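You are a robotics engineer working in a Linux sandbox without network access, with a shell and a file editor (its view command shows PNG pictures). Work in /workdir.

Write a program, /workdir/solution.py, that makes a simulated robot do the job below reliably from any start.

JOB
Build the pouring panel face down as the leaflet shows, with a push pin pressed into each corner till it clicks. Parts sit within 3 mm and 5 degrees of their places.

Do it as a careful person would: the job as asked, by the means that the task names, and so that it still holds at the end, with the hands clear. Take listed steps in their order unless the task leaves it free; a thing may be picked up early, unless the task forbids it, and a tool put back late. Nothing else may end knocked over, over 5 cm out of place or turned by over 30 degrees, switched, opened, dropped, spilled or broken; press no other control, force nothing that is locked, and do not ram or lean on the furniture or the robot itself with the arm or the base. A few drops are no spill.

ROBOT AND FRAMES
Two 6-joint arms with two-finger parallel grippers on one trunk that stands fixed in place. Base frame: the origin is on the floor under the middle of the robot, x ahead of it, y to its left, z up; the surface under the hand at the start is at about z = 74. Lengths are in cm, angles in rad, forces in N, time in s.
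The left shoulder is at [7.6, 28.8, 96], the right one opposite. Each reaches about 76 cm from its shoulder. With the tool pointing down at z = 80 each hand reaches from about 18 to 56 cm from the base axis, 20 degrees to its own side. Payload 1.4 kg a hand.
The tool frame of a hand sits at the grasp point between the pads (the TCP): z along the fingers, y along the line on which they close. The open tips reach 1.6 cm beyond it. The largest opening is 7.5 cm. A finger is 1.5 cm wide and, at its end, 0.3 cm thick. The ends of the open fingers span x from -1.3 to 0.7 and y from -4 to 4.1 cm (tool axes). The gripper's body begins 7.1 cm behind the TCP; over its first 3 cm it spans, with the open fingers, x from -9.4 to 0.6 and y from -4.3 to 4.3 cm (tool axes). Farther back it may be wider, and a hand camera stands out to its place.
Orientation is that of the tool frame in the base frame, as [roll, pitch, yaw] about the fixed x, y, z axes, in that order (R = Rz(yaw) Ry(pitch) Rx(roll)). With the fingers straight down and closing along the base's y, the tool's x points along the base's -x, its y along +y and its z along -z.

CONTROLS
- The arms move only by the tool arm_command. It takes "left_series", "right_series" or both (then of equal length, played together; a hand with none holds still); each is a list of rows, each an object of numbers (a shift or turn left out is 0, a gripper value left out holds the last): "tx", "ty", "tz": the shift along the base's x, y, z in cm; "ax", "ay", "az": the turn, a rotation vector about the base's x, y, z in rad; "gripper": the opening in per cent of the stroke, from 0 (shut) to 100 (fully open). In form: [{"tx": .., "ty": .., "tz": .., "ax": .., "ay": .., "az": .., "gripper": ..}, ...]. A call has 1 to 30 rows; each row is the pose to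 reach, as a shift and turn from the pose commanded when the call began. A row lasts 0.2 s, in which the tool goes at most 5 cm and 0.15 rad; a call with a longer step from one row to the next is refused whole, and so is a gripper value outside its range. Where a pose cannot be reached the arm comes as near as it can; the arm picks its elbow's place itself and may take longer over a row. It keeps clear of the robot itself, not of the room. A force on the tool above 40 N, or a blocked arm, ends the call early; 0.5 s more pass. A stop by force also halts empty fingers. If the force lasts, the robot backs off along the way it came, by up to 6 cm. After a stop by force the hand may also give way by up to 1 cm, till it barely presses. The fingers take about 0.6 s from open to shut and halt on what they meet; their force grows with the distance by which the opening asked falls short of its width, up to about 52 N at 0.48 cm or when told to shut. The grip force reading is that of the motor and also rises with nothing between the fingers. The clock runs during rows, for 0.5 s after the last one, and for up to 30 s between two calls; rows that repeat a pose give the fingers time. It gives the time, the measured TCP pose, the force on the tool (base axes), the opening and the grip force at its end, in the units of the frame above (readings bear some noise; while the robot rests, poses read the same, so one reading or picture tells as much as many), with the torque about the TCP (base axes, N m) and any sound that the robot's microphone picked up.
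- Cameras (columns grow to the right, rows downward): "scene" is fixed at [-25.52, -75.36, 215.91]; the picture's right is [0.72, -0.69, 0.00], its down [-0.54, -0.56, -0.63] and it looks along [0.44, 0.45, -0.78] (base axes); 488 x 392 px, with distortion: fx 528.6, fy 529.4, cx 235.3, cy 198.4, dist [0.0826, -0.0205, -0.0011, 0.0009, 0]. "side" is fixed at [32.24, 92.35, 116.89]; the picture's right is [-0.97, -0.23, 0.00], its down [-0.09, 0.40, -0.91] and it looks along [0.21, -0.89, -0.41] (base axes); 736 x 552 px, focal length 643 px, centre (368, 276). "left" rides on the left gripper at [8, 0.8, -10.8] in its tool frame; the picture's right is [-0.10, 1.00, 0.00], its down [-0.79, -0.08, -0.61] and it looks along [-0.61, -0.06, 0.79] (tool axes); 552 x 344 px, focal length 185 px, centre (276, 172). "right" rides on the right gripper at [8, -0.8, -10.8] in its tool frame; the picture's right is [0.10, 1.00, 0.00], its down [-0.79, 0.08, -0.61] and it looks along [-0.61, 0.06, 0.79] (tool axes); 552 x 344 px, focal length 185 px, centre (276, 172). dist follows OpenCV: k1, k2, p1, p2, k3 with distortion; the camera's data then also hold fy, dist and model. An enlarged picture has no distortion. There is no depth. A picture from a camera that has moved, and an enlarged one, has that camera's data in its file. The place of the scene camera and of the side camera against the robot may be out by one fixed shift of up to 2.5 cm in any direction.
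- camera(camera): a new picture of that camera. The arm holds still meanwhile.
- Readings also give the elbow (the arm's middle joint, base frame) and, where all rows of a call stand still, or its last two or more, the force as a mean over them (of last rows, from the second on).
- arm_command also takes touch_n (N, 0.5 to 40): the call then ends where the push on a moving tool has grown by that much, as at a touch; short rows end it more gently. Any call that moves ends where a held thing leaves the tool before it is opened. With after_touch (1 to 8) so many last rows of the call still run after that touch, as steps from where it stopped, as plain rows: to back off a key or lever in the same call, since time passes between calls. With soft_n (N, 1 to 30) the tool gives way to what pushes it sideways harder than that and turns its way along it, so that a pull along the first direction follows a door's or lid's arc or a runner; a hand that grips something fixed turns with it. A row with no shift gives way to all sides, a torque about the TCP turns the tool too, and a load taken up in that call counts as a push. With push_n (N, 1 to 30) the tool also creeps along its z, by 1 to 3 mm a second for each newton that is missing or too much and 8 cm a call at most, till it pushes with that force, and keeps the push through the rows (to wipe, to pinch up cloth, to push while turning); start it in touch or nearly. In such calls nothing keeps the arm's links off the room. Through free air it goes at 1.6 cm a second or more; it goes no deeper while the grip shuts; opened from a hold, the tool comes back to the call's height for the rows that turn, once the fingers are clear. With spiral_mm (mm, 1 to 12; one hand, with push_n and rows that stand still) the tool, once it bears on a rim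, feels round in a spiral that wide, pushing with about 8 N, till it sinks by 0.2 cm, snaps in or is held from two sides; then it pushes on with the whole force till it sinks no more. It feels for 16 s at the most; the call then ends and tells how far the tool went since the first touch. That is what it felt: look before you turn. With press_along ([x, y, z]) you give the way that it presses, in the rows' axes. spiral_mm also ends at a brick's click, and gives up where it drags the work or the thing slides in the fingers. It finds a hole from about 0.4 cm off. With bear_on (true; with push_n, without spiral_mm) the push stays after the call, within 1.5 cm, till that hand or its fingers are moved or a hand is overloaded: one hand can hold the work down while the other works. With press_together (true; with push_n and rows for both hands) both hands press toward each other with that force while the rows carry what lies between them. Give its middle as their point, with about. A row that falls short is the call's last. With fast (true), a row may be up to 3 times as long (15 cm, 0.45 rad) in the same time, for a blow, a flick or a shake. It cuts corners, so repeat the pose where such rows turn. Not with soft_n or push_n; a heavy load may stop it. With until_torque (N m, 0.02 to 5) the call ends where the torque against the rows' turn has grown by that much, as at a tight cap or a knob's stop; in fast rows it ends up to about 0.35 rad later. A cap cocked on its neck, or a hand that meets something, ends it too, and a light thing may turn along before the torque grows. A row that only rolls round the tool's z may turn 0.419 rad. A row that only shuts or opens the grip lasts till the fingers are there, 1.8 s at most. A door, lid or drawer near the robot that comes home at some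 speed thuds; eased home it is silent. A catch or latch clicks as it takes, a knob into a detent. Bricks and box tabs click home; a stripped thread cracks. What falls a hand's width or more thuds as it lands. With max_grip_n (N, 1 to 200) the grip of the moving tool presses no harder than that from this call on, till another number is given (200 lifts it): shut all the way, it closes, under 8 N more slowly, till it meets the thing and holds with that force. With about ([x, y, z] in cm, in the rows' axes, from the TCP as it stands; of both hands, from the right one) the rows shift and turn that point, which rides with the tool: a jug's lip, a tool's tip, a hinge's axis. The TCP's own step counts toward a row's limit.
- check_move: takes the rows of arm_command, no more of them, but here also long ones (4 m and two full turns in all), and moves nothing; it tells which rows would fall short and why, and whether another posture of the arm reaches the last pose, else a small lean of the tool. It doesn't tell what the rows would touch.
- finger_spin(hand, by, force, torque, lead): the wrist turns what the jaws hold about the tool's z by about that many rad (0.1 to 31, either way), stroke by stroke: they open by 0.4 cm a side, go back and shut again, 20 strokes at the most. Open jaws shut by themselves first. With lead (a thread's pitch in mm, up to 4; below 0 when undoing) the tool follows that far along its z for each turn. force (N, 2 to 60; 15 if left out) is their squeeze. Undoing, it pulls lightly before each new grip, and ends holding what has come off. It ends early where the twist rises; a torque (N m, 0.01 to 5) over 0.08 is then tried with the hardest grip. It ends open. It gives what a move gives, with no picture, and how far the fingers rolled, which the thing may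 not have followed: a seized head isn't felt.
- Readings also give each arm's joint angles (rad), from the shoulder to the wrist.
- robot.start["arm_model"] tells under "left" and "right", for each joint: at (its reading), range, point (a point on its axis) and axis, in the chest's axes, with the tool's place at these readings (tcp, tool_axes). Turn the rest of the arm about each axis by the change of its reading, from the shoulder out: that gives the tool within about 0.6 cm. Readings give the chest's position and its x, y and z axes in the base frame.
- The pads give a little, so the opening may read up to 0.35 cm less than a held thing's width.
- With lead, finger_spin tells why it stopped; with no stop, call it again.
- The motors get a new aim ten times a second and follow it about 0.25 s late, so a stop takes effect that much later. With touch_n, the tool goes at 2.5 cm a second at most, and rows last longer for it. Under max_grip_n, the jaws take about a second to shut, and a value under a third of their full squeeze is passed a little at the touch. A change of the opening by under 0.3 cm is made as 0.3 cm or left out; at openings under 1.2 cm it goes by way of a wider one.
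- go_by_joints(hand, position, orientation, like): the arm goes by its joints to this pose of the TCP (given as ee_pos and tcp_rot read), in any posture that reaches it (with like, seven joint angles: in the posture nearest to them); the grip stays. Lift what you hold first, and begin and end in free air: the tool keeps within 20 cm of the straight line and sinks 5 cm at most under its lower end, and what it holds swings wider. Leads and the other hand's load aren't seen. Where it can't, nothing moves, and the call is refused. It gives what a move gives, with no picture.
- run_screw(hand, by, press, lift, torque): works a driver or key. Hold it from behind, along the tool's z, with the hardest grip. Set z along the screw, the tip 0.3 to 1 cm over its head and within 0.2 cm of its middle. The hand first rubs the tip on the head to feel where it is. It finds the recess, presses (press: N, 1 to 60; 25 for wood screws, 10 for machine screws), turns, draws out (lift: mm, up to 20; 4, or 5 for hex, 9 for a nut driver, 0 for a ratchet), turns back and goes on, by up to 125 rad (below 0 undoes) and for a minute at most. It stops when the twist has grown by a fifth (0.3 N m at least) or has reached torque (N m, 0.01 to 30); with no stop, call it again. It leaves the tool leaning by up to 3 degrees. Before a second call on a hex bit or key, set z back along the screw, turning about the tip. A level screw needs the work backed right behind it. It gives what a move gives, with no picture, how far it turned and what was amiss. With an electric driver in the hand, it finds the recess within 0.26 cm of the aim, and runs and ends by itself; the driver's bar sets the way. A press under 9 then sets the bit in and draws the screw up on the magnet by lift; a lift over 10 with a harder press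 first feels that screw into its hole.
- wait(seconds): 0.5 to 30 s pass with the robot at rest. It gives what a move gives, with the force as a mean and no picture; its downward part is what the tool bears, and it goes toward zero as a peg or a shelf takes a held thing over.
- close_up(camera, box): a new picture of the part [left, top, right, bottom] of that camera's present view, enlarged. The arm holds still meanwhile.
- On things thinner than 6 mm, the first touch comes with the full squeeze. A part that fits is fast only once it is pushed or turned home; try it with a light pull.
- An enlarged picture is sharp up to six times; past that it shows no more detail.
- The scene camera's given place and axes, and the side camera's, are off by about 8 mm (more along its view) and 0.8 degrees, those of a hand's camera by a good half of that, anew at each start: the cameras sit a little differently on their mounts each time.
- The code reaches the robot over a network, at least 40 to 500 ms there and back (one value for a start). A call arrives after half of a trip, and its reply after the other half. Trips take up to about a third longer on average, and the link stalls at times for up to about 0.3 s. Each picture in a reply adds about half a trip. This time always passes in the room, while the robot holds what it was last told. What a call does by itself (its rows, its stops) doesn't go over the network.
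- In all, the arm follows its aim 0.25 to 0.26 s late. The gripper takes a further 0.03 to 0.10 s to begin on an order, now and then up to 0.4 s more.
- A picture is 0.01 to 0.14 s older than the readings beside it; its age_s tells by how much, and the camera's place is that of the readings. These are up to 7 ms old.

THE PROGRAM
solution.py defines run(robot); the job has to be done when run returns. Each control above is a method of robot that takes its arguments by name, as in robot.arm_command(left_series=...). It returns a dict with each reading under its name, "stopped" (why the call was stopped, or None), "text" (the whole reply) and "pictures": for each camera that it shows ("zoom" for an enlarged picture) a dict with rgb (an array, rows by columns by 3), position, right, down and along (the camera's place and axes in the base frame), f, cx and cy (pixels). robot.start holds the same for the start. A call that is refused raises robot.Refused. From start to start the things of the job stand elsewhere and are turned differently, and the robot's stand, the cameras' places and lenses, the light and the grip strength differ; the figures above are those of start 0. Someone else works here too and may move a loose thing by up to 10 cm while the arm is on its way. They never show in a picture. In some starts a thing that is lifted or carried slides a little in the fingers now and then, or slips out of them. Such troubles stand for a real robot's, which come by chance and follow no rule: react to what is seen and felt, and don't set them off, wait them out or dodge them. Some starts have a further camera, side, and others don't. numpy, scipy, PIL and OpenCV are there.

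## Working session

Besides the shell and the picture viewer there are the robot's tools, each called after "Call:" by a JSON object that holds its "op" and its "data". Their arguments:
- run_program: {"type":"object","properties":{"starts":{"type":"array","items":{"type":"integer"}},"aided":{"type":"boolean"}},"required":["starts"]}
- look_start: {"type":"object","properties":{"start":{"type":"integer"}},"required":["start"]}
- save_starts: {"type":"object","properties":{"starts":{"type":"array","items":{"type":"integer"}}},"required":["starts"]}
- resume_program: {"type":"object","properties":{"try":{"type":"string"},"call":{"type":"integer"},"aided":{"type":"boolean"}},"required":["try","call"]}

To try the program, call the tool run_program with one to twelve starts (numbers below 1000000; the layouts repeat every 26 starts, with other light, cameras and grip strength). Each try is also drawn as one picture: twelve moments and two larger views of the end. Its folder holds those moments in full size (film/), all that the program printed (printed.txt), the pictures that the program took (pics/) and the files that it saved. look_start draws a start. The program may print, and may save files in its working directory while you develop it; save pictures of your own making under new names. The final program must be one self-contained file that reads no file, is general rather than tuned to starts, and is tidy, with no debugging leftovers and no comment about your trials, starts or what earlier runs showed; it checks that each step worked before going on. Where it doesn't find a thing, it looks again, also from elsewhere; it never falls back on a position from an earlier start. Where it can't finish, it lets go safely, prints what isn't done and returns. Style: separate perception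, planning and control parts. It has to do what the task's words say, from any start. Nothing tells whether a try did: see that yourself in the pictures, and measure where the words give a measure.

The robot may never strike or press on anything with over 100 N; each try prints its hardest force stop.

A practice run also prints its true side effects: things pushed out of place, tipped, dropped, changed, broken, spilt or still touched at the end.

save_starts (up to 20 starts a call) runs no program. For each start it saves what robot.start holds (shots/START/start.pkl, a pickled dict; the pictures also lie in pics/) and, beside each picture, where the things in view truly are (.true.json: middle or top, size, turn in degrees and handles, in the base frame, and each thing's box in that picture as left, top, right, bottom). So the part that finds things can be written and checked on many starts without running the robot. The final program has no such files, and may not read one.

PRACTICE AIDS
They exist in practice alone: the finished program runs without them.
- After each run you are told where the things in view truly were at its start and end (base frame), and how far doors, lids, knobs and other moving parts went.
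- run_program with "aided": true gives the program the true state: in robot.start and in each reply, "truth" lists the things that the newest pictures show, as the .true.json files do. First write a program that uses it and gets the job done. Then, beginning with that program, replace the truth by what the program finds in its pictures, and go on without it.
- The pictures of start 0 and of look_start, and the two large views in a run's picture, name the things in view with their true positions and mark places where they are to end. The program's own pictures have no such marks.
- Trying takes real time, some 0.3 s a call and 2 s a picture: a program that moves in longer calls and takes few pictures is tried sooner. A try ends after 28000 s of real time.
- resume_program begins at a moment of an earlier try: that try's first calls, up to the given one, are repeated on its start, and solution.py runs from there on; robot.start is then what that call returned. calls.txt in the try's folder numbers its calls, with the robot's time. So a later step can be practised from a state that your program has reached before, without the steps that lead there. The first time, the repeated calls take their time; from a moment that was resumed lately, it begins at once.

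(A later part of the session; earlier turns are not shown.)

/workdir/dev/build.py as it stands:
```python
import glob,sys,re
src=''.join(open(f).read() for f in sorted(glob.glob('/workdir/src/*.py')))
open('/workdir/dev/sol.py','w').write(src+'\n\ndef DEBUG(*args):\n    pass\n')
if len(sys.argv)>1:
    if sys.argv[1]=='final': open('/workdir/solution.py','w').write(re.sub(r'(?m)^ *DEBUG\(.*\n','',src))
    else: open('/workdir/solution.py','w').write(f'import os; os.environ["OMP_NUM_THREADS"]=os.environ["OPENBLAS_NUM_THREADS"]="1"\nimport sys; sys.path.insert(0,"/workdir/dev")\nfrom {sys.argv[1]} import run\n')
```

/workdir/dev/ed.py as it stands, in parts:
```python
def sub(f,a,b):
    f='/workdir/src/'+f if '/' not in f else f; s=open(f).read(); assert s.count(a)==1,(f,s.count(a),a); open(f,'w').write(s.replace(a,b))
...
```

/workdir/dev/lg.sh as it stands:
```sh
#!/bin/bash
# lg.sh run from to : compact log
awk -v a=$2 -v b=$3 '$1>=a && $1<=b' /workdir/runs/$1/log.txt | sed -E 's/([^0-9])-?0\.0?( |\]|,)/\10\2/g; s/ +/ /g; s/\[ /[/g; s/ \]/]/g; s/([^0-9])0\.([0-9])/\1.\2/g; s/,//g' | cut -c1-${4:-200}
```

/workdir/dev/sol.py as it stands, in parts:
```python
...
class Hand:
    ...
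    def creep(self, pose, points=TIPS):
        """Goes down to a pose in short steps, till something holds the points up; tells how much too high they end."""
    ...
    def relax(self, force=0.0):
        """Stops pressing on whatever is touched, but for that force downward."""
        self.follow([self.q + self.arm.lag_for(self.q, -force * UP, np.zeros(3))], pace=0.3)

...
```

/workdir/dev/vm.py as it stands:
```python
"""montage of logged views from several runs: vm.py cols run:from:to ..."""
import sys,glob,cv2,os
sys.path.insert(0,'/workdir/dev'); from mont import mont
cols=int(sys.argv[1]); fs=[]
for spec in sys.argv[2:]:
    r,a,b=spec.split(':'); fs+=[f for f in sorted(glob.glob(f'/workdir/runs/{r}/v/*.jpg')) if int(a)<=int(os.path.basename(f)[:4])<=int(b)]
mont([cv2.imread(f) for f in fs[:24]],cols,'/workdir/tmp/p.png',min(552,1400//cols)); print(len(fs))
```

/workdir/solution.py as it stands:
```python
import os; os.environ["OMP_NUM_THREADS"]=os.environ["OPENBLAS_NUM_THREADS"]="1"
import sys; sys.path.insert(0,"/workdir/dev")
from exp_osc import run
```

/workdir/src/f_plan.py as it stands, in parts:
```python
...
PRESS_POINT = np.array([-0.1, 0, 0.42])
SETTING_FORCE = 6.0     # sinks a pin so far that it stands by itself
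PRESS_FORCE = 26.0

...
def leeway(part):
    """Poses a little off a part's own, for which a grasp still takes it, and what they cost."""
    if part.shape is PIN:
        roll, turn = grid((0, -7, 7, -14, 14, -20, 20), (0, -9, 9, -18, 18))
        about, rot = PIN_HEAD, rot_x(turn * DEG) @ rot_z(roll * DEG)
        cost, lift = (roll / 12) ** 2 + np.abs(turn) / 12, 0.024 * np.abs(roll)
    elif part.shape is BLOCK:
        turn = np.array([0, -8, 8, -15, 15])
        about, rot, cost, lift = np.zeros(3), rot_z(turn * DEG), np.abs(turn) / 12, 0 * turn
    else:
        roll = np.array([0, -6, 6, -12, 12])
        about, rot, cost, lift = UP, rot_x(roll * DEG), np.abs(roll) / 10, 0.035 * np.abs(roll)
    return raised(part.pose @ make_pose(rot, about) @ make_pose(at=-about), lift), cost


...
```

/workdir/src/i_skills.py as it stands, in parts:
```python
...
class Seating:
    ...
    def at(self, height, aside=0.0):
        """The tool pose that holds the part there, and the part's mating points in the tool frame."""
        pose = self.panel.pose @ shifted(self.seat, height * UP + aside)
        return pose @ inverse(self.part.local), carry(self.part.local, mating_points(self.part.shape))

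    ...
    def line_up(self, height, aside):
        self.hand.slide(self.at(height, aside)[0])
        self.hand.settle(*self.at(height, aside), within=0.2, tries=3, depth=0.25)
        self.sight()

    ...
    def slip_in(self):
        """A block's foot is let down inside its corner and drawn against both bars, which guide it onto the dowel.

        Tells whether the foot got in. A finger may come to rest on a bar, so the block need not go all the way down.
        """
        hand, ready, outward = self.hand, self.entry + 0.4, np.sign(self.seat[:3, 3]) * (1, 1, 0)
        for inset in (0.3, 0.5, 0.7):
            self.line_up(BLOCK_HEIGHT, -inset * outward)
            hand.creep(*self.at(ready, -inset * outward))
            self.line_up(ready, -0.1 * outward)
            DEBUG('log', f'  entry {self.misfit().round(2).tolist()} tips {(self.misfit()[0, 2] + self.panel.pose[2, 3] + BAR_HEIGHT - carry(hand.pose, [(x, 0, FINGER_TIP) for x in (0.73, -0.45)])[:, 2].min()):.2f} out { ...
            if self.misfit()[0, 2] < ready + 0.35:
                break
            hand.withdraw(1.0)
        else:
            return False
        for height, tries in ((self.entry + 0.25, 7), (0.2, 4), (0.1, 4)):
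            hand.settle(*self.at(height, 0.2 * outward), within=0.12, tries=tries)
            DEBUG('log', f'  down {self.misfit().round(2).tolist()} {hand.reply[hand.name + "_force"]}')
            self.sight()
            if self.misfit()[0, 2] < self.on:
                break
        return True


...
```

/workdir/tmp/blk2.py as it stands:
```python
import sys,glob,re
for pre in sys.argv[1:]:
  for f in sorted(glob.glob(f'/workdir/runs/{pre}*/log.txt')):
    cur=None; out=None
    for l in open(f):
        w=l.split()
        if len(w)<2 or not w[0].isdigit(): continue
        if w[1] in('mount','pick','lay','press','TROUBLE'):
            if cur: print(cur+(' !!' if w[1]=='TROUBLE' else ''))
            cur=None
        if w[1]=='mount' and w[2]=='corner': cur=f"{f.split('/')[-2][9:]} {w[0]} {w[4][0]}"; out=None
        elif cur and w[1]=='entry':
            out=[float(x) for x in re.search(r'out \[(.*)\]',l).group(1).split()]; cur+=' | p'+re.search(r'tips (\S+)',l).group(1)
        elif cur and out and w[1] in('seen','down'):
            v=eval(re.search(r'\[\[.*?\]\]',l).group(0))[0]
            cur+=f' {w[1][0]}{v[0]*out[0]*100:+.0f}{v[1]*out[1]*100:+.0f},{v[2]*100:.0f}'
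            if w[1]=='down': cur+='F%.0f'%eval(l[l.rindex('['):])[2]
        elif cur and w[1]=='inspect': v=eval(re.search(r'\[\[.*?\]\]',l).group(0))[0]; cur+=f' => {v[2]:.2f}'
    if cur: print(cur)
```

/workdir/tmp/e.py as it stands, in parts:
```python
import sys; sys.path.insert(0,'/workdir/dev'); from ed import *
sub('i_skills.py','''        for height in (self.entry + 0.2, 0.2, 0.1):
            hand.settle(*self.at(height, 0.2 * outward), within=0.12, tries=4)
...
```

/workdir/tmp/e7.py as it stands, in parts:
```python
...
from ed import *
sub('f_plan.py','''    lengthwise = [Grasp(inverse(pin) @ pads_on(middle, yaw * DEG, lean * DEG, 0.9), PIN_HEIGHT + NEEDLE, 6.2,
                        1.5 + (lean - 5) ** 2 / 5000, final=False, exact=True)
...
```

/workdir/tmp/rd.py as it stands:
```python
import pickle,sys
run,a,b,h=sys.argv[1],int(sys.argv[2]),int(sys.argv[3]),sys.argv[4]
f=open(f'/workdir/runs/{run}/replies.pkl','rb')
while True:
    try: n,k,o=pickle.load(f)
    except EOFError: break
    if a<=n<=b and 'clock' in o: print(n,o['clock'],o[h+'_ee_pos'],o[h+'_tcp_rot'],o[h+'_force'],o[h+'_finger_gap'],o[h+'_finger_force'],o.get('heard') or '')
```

```bash
cd /workdir; python3 - <<'E'
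import sys; sys.path.insert(0,'dev')
from ed import *
sub('i_skills.py','''        if part.shape is PIN:
            hand.relax(SETTING_FORCE)
        hand.relax(2.0)
''','''        for force in SETTING_FORCES if part.shape is PIN else [2.0]:
            hand.relax(force)
''')
sub('f_plan.py','''SETTING_FORCE = 6.0     # sinks a pin so far that it stands by itself
''','''SETTING_FORCES = (2.5, 5.0, 0.0)    # one after the other; they sink a pin so far that it stands by itself
''')
E
dev/lg.sh 063_start221 615 700 150; echo; dev/lg.sh 063_start231 190 295 150
```

```text
 628 grip 5.48 of 5.6 miss [-.09 .01 -.02] z [.18 -.18 -.97] y [.71 .71 0]
 630 load .90/.90/.90 all .90 gap 5.48 slip [-.02 .01 -.02 0 0 0] 
 630 mount corner block left cost .3 from [46. -3. 79.] to [53. 8. 75.] relay False q [.45 1.08 .95 .83 1.64 .41]
 633 load .85/.85 all .86 gap 5.48 slip [0 0 0 -0 0 -0] panel [.02 -.07 .04]
 633 seen [[-.31 -.34 5.5]]
 638 load .91/.91 all .92 gap 5.48 slip [0 -0 -0 -0 0 -0] panel [.04 -.01 -.02]
 638 seen [[-.51 .44 1.56]]
 647 load .90/.91 all .91 gap 5.48 slip [0 -0 -0 0 0 -0] panel [-.01 .01 -.13]
 647 seen [[.16 .17 1.55]]
 647 entry [[.16 .17 1.55]] tips .22 out [1. -1. 0]
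 652 load .91/.91 all .92 gap 5.48 slip [0 -0 -0 -0 0 -0] panel [.03 -.05 .13]
 652 seen [[-.62 .52 1.72]]
 661 load .91/.91 all .93 gap 5.48 slip [0 -0 -0 -0 0 -0] panel [-.09 -.01 -.12]
 661 seen [[.22 .11 1.54]]
 661 entry [[.22 .11 1.54]] tips .21 out [1. -1. 0]
 666 load .90/.90 all .92 gap 5.48 slip [0 -0 -0 -0 0 -0] panel [.1 .04 .16]
 666 seen [[-.91 .53 1.62]]
 674 load .91/.91 all .91 gap 5.48 slip [0 -0 -0 -0 0 -0] panel [-.05 -.04 -.17]
 674 seen [[.15 .25 1.55]]
 674 entry [[.15 .25 1.55]] tips .19 out [1. -1. 0]
 675 TROUBLE the corner block does not go on its dowel
 676 lay corner block left cost 2.9 from [53. 8. 83.] to [46. 18. 75.] relay True q [.3 .66 1.76 .41 1.57 .13]
 678 load .91/.92 all .91 gap 5.48 slip [-.01 0 .02 0 0 0] 
 686 pick corner block left cost .4 from [46. 18. 76.] to [53. 8. 75.] relay False q [.37 1.06 .98 .88 1.12 -1.19]
 688 confirm 1.12 moved [-.02 .02 .01 0 0 0]
 690 confirm 1.10 moved [-.01 -.04 0 0 0 0]

 201 entry [[.06 .08 2.76] [.03 .08 3.03]] joint 1 way [-.31 -.11 -1.] aside [-.06 -.13 0]
 207 plunged [[.17 .12 2.27] [.17 .12 2.46]]
 208 down [[.19 .15 2.29] [.16 .15 2.52]]
 210 load .59/.52 all .62 gap 2.3 slip [.01 0 .1 -.01 0 0] panel [-.58 -.26 -.29]
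 210 seen [[.89 .3 2.48] [.39 .29 2.75]]
 216 load .66/.75 all .74 gap 2.3 slip [-.01 0 .12 -.01 0 .01] panel [.03 .06 .27]
 216 seen [[-.21 -.07 2.72] [-.09 -.07 2.78]]
 228 entry [[-.16 -.04 2.97] [-.18 -.04 2.95]] joint 1 way [-.32 -.11 -1.] aside [-.19 -.1 0]
 234 plunged [[-.11 .36 2.26] [-.26 .36 2.65]]
 235 down [[-.12 .36 2.22] [-.23 .36 2.61]]
 237 load .59/.58 all .66 gap 2.3 slip [-.02 .01 .15 -.01 0 .01] panel [-.08 .04 -.13]
 237 seen [[-.07 .34 2.35] [-.16 .33 2.73]]
 244 load .58/.75 all .78 gap 2.3 slip [-.07 -.02 .1 -.01 -.01 .01] panel [.08 -.04 .14]
 244 seen [[-.3 -.19 2.84] [-.26 -.19 2.88]]
 255 entry [[-.07 -.31 2.91] [-.01 -.31 2.96]] joint 1 way [-.32 -.11 -1.] aside [-.08 -.28 0]
 261 plunged [[.04 -.04 2.41] [0 -.04 2.71]]
 262 down [[.03 0 2.28] [.01 0 2.63]]
 264 load .56/.52 all .63 gap 2.3 slip [.03 .02 0 0 0 -.01] panel [-.1 0 -.18]
 264 seen [[.13 -.03 2.45] [.04 -.04 2.84]]
 265 down [[.13 -.07 2.41] [.09 -.08 2.77]]
 267 load .65/.55 all .68 gap 2.3 slip [.03 .01 -.01 0 0 -.01] panel [0 -.04 -.07]
 267 seen [[.14 -.04 2.46] [.09 -.05 2.86]]
 268 down [[.16 -.05 2.46] [.12 -.06 2.83]]
 270 load .60/.54 all .65 gap 2.3 slip [.03 .01 -.01 0 0 -.01] panel [.02 -.01 -.02]
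 270 seen [[.14 -.04 2.46] [.09 -.05 2.86]]
 275 load .71/.61 all .75 gap 2.3 slip [.02 .01 0 0 0 0] panel [.06 .1 .25]
 275 seen [[-.33 -.18 2.8] [-.16 -.18 2.89]]
 281 entry [[-.24 -.13 2.88] [-.22 -.13 2.84]] joint 1 way [-.32 -.11 -1.] aside [-.3 -.16 0]
 287 plunged [[-.33 .21 2.48] [-.45 .21 2.72]]
 288 down [[-.19 .34 2.27] [-.45 .33 2.66]]
 290 load .60/.63 all .67 gap 2.3 slip [.03 .03 .01 0 0 0] panel [-.08 0 -.15]
 290 seen [[-.14 .31 2.43] [-.38 .31 2.82]]
 291 TROUBLE the long bar does not go on its dowel
 292 lay long bar right cost 2.7 from [53. 1. 83.] to [45. 1. 75.] relay True q [.55 .56 2.07 -.06 1.31 -.3]
 295 load .65/.74 all .65 gap 2.3 slip [.01 .05 .04 0 0 -.01] 
```

```bash
cd /workdir; python3 tmp/rd.py 063_start221 633 675 left; python3 dev/vm.py 3 063_start221:638:674; python3 tmp/blk2.py 063 | tail -5
```

```text
634 1020.7 [52.99, 6.45, 80.82] [-3.084, 0.286, 3.117] [3.8, -1.3, 0.4] 5.48 54.8 
635 1021.9 [53.0, 6.73, 80.62] [-3.088, 0.284, 3.121] [4.2, -2.9, 0.9] 5.48 54.7 
636 1023.1 [52.92, 6.96, 80.29] [-3.096, 0.285, 3.121] [4.5, -2.2, -0.7] 5.48 54.7 
637 1024.3 [53.02, 7.04, 80.5] [-3.094, 0.286, 3.124] [-1.5, 1.1, -1.0] 5.48 54.9 
639 1026.3 [53.04, 7.04, 80.52] [-3.094, 0.286, 3.124] [-1.5, 0.3, -1.9] 5.48 55.0 
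640 1027.5 [53.35, 6.92, 80.48] [-3.088, 0.299, 3.128] [5.7, -3.2, -0.1] 5.48 55.0 
641 1028.7 [53.28, 6.94, 80.16] [-3.088, 0.299, 3.128] [5.0, -2.7, 0.4] 5.48 55.2 
642 1030.0 [53.28, 6.93, 80.18] [-3.088, 0.299, 3.126] [-4.1, 2.5, -1.2] 5.48 55.2 
643 1031.3 [53.8, 6.59, 80.81] [-3.081, 0.314, 3.128] [-6.1, 3.1, -0.5] 5.48 54.9 
644 1032.5 [53.53, 6.63, 80.37] [-3.084, 0.3, 3.13] [-10.0, 5.1, -0.6] 5.48 54.7 
645 1033.7 [53.55, 6.58, 80.38] [-3.084, 0.302, 3.13] [2.7, -1.1, 3.5] 5.48 55.5 
646 1034.9 [53.54, 6.55, 80.32] [-3.086, 0.302, 3.126] [-0.4, 0.0, 3.6] 5.48 54.7 
648 1037.3 [53.17, 6.77, 80.44] [-3.093, 0.286, 3.126] [-0.5, 0.6, -0.6] 5.48 55.2 
649 1038.9 [52.64, 7.03, 79.85] [-3.096, 0.276, 3.124] [6.3, -2.8, -0.5] 5.48 55.2 
650 1040.1 [52.65, 7.11, 80.05] [-3.098, 0.278, 3.119] [0.5, 0.2, -1.7] 5.48 54.9 
651 1041.3 [52.89, 7.0, 80.67] [-3.091, 0.29, 3.121] [3.1, -1.4, -0.9] 5.48 55.5 
653 1043.5 [52.94, 6.97, 80.64] [-3.089, 0.291, 3.122] [1.7, 0.3, -0.3] 5.48 54.4 
654 1044.7 [53.33, 6.76, 80.69] [-3.084, 0.307, 3.122] [4.0, -1.6, 0.5] 5.48 54.8 
655 1045.9 [53.02, 6.94, 80.12] [-3.088, 0.298, 3.122] [1.8, -1.2, -0.3] 5.48 55.4 
656 1047.0 [53.04, 6.96, 80.06] [-3.088, 0.298, 3.122] [2.2, -1.7, -0.3] 5.48 55.4 
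657 1048.6 [53.75, 6.52, 80.73] [-3.077, 0.318, 3.124] [-5.8, 4.1, -0.1] 5.48 55.1 
658 1049.9 [53.58, 6.51, 80.37] [-3.082, 0.304, 3.128] [-4.9, 3.5, 0.7] 5.48 55.0 
659 1051.2 [53.56, 6.45, 80.37] [-3.082, 0.304, 3.128] [0.2, 1.1, 2.9] 5.48 55.6 
660 1052.4 [53.53, 6.43, 80.33] [-3.086, 0.302, 3.126] [-5.8, 2.8, 1.3] 5.48 54.9 
662 1054.8 [53.29, 6.6, 80.59] [-3.093, 0.292, 3.124] [-1.1, 1.3, -1.3] 5.48 55.2 
663 1057.0 [52.46, 7.15, 79.9] [-3.098, 0.28, 3.124] [5.9, -2.8, -1.7] 5.48 54.8 
664 1058.1 [52.53, 7.18, 80.16] [-3.098, 0.283, 3.121] [1.4, -1.1, -1.1] 5.48 54.9 
665 1059.3 [52.64, 7.13, 80.61] [-3.091, 0.288, 3.122] [8.4, -6.6, -0.6] 5.48 54.8 
667 1061.4 [52.72, 7.19, 80.59] [-3.089, 0.288, 3.124] [2.4, -1.0, -1.2] 5.48 55.3 
668 1062.6 [52.84, 7.12, 80.29] [-3.084, 0.299, 3.126] [4.7, -1.8, -0.2] 5.48 55.5 
669 1063.8 [52.84, 7.23, 79.98] [-3.084, 0.299, 3.126] [7.2, -4.7, -0.8] 5.48 55.1 
670 1065.8 [53.82, 6.66, 81.06] [-3.073, 0.319, 3.128] [-5.8, 2.7, -0.1] 5.48 55.1 
671 1067.1 [53.54, 6.72, 80.43] [-3.084, 0.302, 3.124] [-8.2, 4.0, 0.4] 5.48 55.0 
672 1068.3 [53.52, 6.66, 80.36] [-3.082, 0.302, 3.124] [-5.8, 2.8, 0.1] 5.48 55.0 
673 1069.6 [53.53, 6.62, 80.34] [-3.082, 0.302, 3.122] [0.0, -0.1, 2.9] 5.48 54.7 
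675 1072.2 [53.29, 6.81, 80.66] [-3.089, 0.29, 3.122] [-2.2, 1.7, -1.7] 5.48 55.4 
6
230 661 l | p0.49 d+14+16,68F-3 s+10+21,70 d+5+21,51F3 s+4+15,49 d+5+9,40F7 s+3+11,44 => -0.00
231 652 r | p0.10 d+8+15,65F0 s-3+8,63 d+1+12,46F5 s-5+8,52 d+2+18,39F6 s-8+5,47 => 0.00
231 708 l | p0.28 d+9+21,81F1 s+9+10,83 d+11+10,43F3 s+5+9,52 d+7+14,7F4 s-2+7,7 => 0.00
231 765 r | p0.55 d+18+20,57F-3 s+8+9,63 d+6+11,42F1 s+6+7,49 d+5+8,41F4 s+5+7,47 => 0.00
231 819 r | p0.28 d+16+3,60F2 s+3-7,58 d+11+3,46F5 s+4-9,50 d-1+42,35F5 s+0-17,40 => 0.00
```

View /workdir/tmp/p.png

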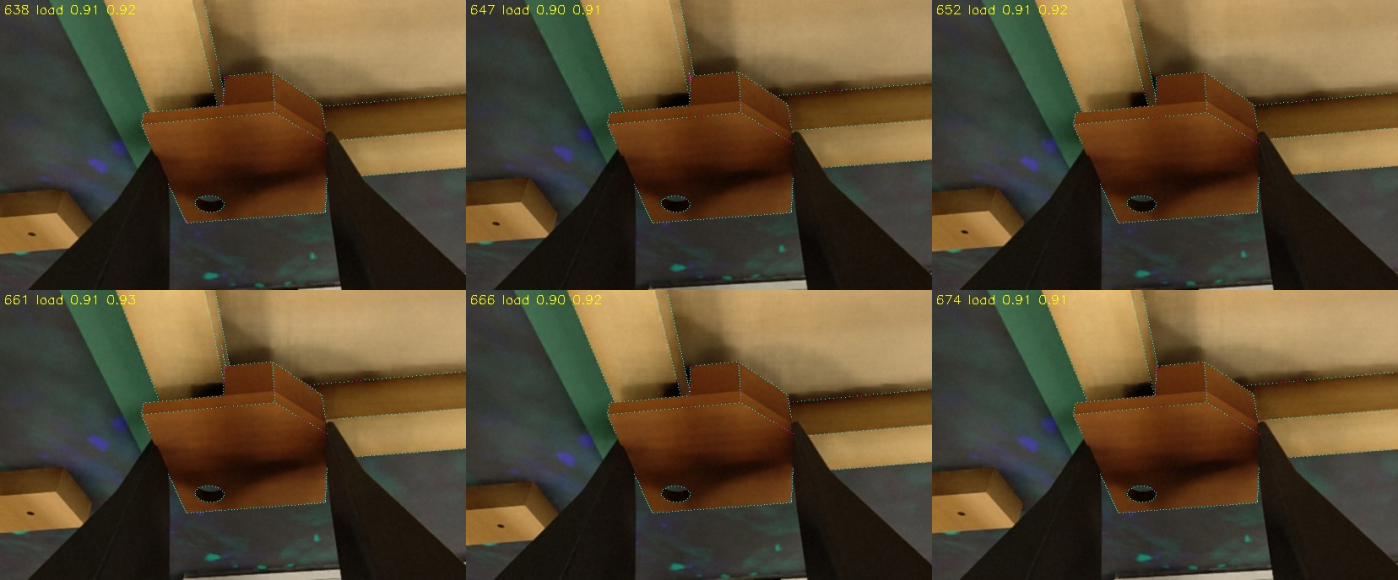

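```bash
cd /workdir; python3 - <<'E'
import sys; sys.path.insert(0,'dev')
from ed import *
sub('i_skills.py','''            hand.creep(*self.at(ready, -inset * outward))
            self.line_up(ready, -0.1 * outward)
''','''            for aside in (-inset * outward, -0.1 * outward):
                hand.creep(*self.at(ready, aside))
            self.line_up(ready, -0.1 * outward)
''')
E
python3 dev/build.py exp_job; ls runs/063_start225/st | sort -n | tail -12 | tr '\n' ' '; ls runs/063_start227/st | sort -n | tail -12| tr '\n' ' '; head -3 runs/063_start225/calls.txt; grep -n "" runs/063_start225/calls.txt | sed -n '1058,1064p' | cut -c1-100; wc -l runs/063_start225/calls.txt; tail -1 runs/063_start225/log.txt
```

```text
896.pkl 929.pkl 982.pkl 1001.pkl 1026.pkl 1055.pkl 1063.pkl 1068.pkl 1075.pkl 1080.pkl 1084.pkl 1097.pkl 1005.pkl 1023.pkl 1034.pkl 1050.pkl 1072.pkl 1102.pkl 1106.pkl 1109.pkl 1112.pkl 1120.pkl 1123.pkl 1127.pkl 1 4.5 s arm_command
2 7.9 s arm_command
3 8.1 s camera
1058:1058 1670.9 s close_up
1059:1059 1671.5 s close_up
1060:1060 1678.9 s arm_command
1061:1061 1685.6 s arm_command
1062:1062 1685.8 s camera
1063:1063 1688.2 s close_up
1064:1064 1691.6 s arm_command
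1102 runs/063_start225/calls.txt
1101 TROUBLE there is no way for a push pin
```

```bash
cd /workdir; echo /workdir/runs/063_start225/st/1055.pkl > dev/resume.txt
```

```text
(no output)
```

Call:
{"op": "resume_program", "data": {"try": "063_start225", "call": 1055}}

```text
start 225: the program ran to its end; ended at 1855 s after 120 calls; force stops 0; side effects: none; picture: runs/065_start225/film.png
truly, at the start (base frame, cm): long bar middle [46.5, 21.6, 75.0], turned 168.0 degrees; short bar middle [44.5, -17.4, 75.0], turned -3.0 degrees; long bar middle [59.1, 29.5, 75.0], turned 6.0 degrees; short bar middle [50.9, -28.3, 75.0], turned -14.0 degrees; corner block middle [42.9, 47.8, 74.9], turned -74.0 degrees; corner block middle [55.5, 37.2, 74.9], turned -11.0 degrees; corner block middle [75.4, -42.9, 74.9], turned 78.0 degrees; corner block middle [54.8, -41.7, 74.9], turned -15.0 degrees; blue push pin middle [67.3, -5.2, 75.2], turned -16.0 degrees; blue push pin middle [36.3, -23.1, 75.2], turned 118.0 degrees; blue push pin middle [42.9, -38.1, 75.2], turned -144.0 degrees; blue push pin middle [78.7, -30.1, 75.2], turned 154.0 degrees; birch panel middle [52.0, 2.0, 75.9], turned -90.0 degrees
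truly, at the end (base frame, cm): long bar middle [57.2, 2.0, 75.9], turned 90.0 degrees; short bar middle [48.4, -9.5, 75.9], turned 0.0 degrees; long bar middle [39.3, 1.9, 75.9], turned -90.0 degrees; short bar middle [48.1, 13.5, 75.9], turned 1.0 degrees; corner block middle [40.8, 11.9, 76.4], turned 91.0 degrees; corner block middle [55.5, 12.0, 76.4], turned 0.0 degrees; corner block middle [55.7, -7.9, 76.4], turned -89.0 degrees; corner block middle [40.9, -8.0, 76.4], turned 180.0 degrees; blue push pin middle [57.1, 13.6, 78.4], turned -157.0 degrees; blue push pin middle [39.2, 13.4, 78.4], turned -149.0 degrees; blue push pin middle [57.3, -9.4, 78.4], turned -160.0 degrees; blue push pin middle [39.4, -9.6, 78.4], turned 37.0 degrees
LEFT {} real 104 troubles ['1138:a push pin is not to be seen on ']
```

```bash
cd /workdir; dev/lg.sh 065_start225 1055 1200 150 | head -30; echo /workdir/runs/063_start227/st/1102.pkl > dev/resume.txt
```

```text
1059 look 0 left [49. -5. 84.] 2 2 4 3 1
1063 look 1 right [58. -28. 95.] 2 2 4 4 1
1063 pick push pin right cost 7.8 from [71. -24. 75.] to [41. 21. 75.] relay True q [1.08 1.26 .83 .47 2.08 .67]
1066 confirm .93 moved [-.08 .03 0 .01 0 -.01]
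1068 confirm .73 moved [-.12 .02 -.05 0 0 -.01]
1082 grip 4.21 of 4.3 miss [.08 -.07 -.02] z [.7 -.08 -.71] y [.12 .99 .01]
1084 load .70/.70/.70 all .70 gap 4.21 slip [-.23 -.02 .34 -.04 0 -.01] 
1084 lay push pin right cost 4.7 from [71. -24. 78.] to [48. -29. 75.] relay True q [.03 .56 2.36 -.52 1.47 -.08]
1087 load .44/.43 all .44 gap 4.21 slip [0 -.03 .02 .02 0 .02] 
1096 confirm .90 moved [-.47 -.01 -.01 .01 0 -.01]
1096 pick push pin right cost 1.9 from [47. -28. 75.] to [41. -10. 77.] relay False q [.22 .49 2.28 -.19 .61 -.84]
1098 confirm .93 moved [0 -.09 -.02 .01 0 .01]
1100 confirm .98 moved [.04 .01 -.03 0 0 0]
1112 grip 1.84 of 2.0 miss [.04 0 .04] z [.11 -.55 -.83] y [-.98 -.2 0]
1114 load .82/.82/.82 all .82 gap 1.84 slip [-.07 .03 .09 0 -.02 0] 
1114 mount push pin right cost 1.9 from [47. -28. 80.] to [41. -10. 77.] relay False q [.23 .48 2.27 -.15 .64 -.85]
1117 load .62/.64 all .72 gap 1.84 slip [-.05 .03 .11 -.01 .01 .01] panel [-.09 .09 .01]
1117 seen [[.51 .13 6.19]]
1120 load .53/.54 all .65 gap 1.84 slip [-.05 .03 .09 -.01 0 .01] panel [-.07 .14 -.03]
1120 seen [[-.14 -.05 2.02]]
1124 entry [[-.03 -.03 1.41]] joint 1 way [-.53 -.12 -1.] aside [0 -0 0]
1128 plunged [[.05 .14 .9]]
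1130 down [[.02 .23 .83]]
1131 load .40/.48 all .61 gap 1.84 slip [-.04 .01 .09 0 0 .01] panel [-.03 0 -.06]
1131 seen [[.04 .22 .86]]
1138 inspect .44 all .58 off [[.02 .05 .92]] tilt [0 .03]
1138 inspect .43 all .58 off [[.03 .15 .89]] tilt [0 .01]
1138 TROUBLE a push pin is not to be seen on its seat
1141 inspect .78 all .69 off [[-.04 .06 -.03]] tilt [-.01 .01]
1141 press
```

Call:
{"op": "resume_program", "data": {"try": "063_start227", "call": 1102}}

```text
start 227: the program ran to its end; ended at 1723 s after 113 calls; force stops 0; side effects: none; picture: runs/066_start227/film.png
truly, at the start (base frame, cm): long bar middle [59.3, 36.0, 75.0], turned 10.0 degrees; short bar middle [50.3, -5.2, 75.0], turned -7.0 degrees; long bar middle [56.0, 45.0, 75.0], turned -4.0 degrees; short bar middle [37.0, -21.6, 75.0], turned 93.0 degrees; corner block middle [65.8, 55.4, 74.9], turned 35.0 degrees; corner block middle [43.5, 65.1, 74.9], turned 112.0 degrees; corner block middle [44.2, -14.4, 74.9], turned 171.0 degrees; corner block middle [73.0, 2.7, 74.9], turned 168.0 degrees; blue push pin middle [75.6, -10.5, 75.2], turned -73.0 degrees; blue push pin middle [47.2, -22.4, 75.2], turned -80.0 degrees; blue push pin middle [51.6, -30.3, 75.2], turned -70.0 degrees; blue push pin middle [56.9, -16.3, 75.2], turned -21.0 degrees; birch panel middle [52.0, 17.0, 75.9], turned -90.0 degrees
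truly, at the end (base frame, cm): long bar middle [57.8, 16.7, 75.9], turned -89.0 degrees; short bar middle [49.0, 5.1, 75.9], turned 1.0 degrees; long bar middle [39.8, 16.6, 75.9], turned -89.0 degrees; short bar middle [48.7, 28.2, 75.9], turned -179.0 degrees; corner block middle [56.4, 6.8, 76.4], turned -89.0 degrees; corner block middle [41.3, 26.5, 76.4], turned 90.0 degrees; corner block middle [41.7, 6.6, 76.4], turned -179.0 degrees; corner block middle [56.1, 26.7, 76.4], turned 1.0 degrees; blue push pin middle [39.7, 28.1, 78.4], turned 66.0 degrees; blue push pin middle [57.9, 5.3, 78.4], turned -172.0 degrees; blue push pin middle [57.6, 28.3, 78.4], turned -134.0 degrees; blue push pin middle [40.1, 5.1, 78.4], turned -161.0 degrees
LEFT {} real 89 troubles []
```

```bash
cd /workdir; cp -r src tmp/src_v12; python3 dev/build.py exp_job
```

```text
(no output)
```

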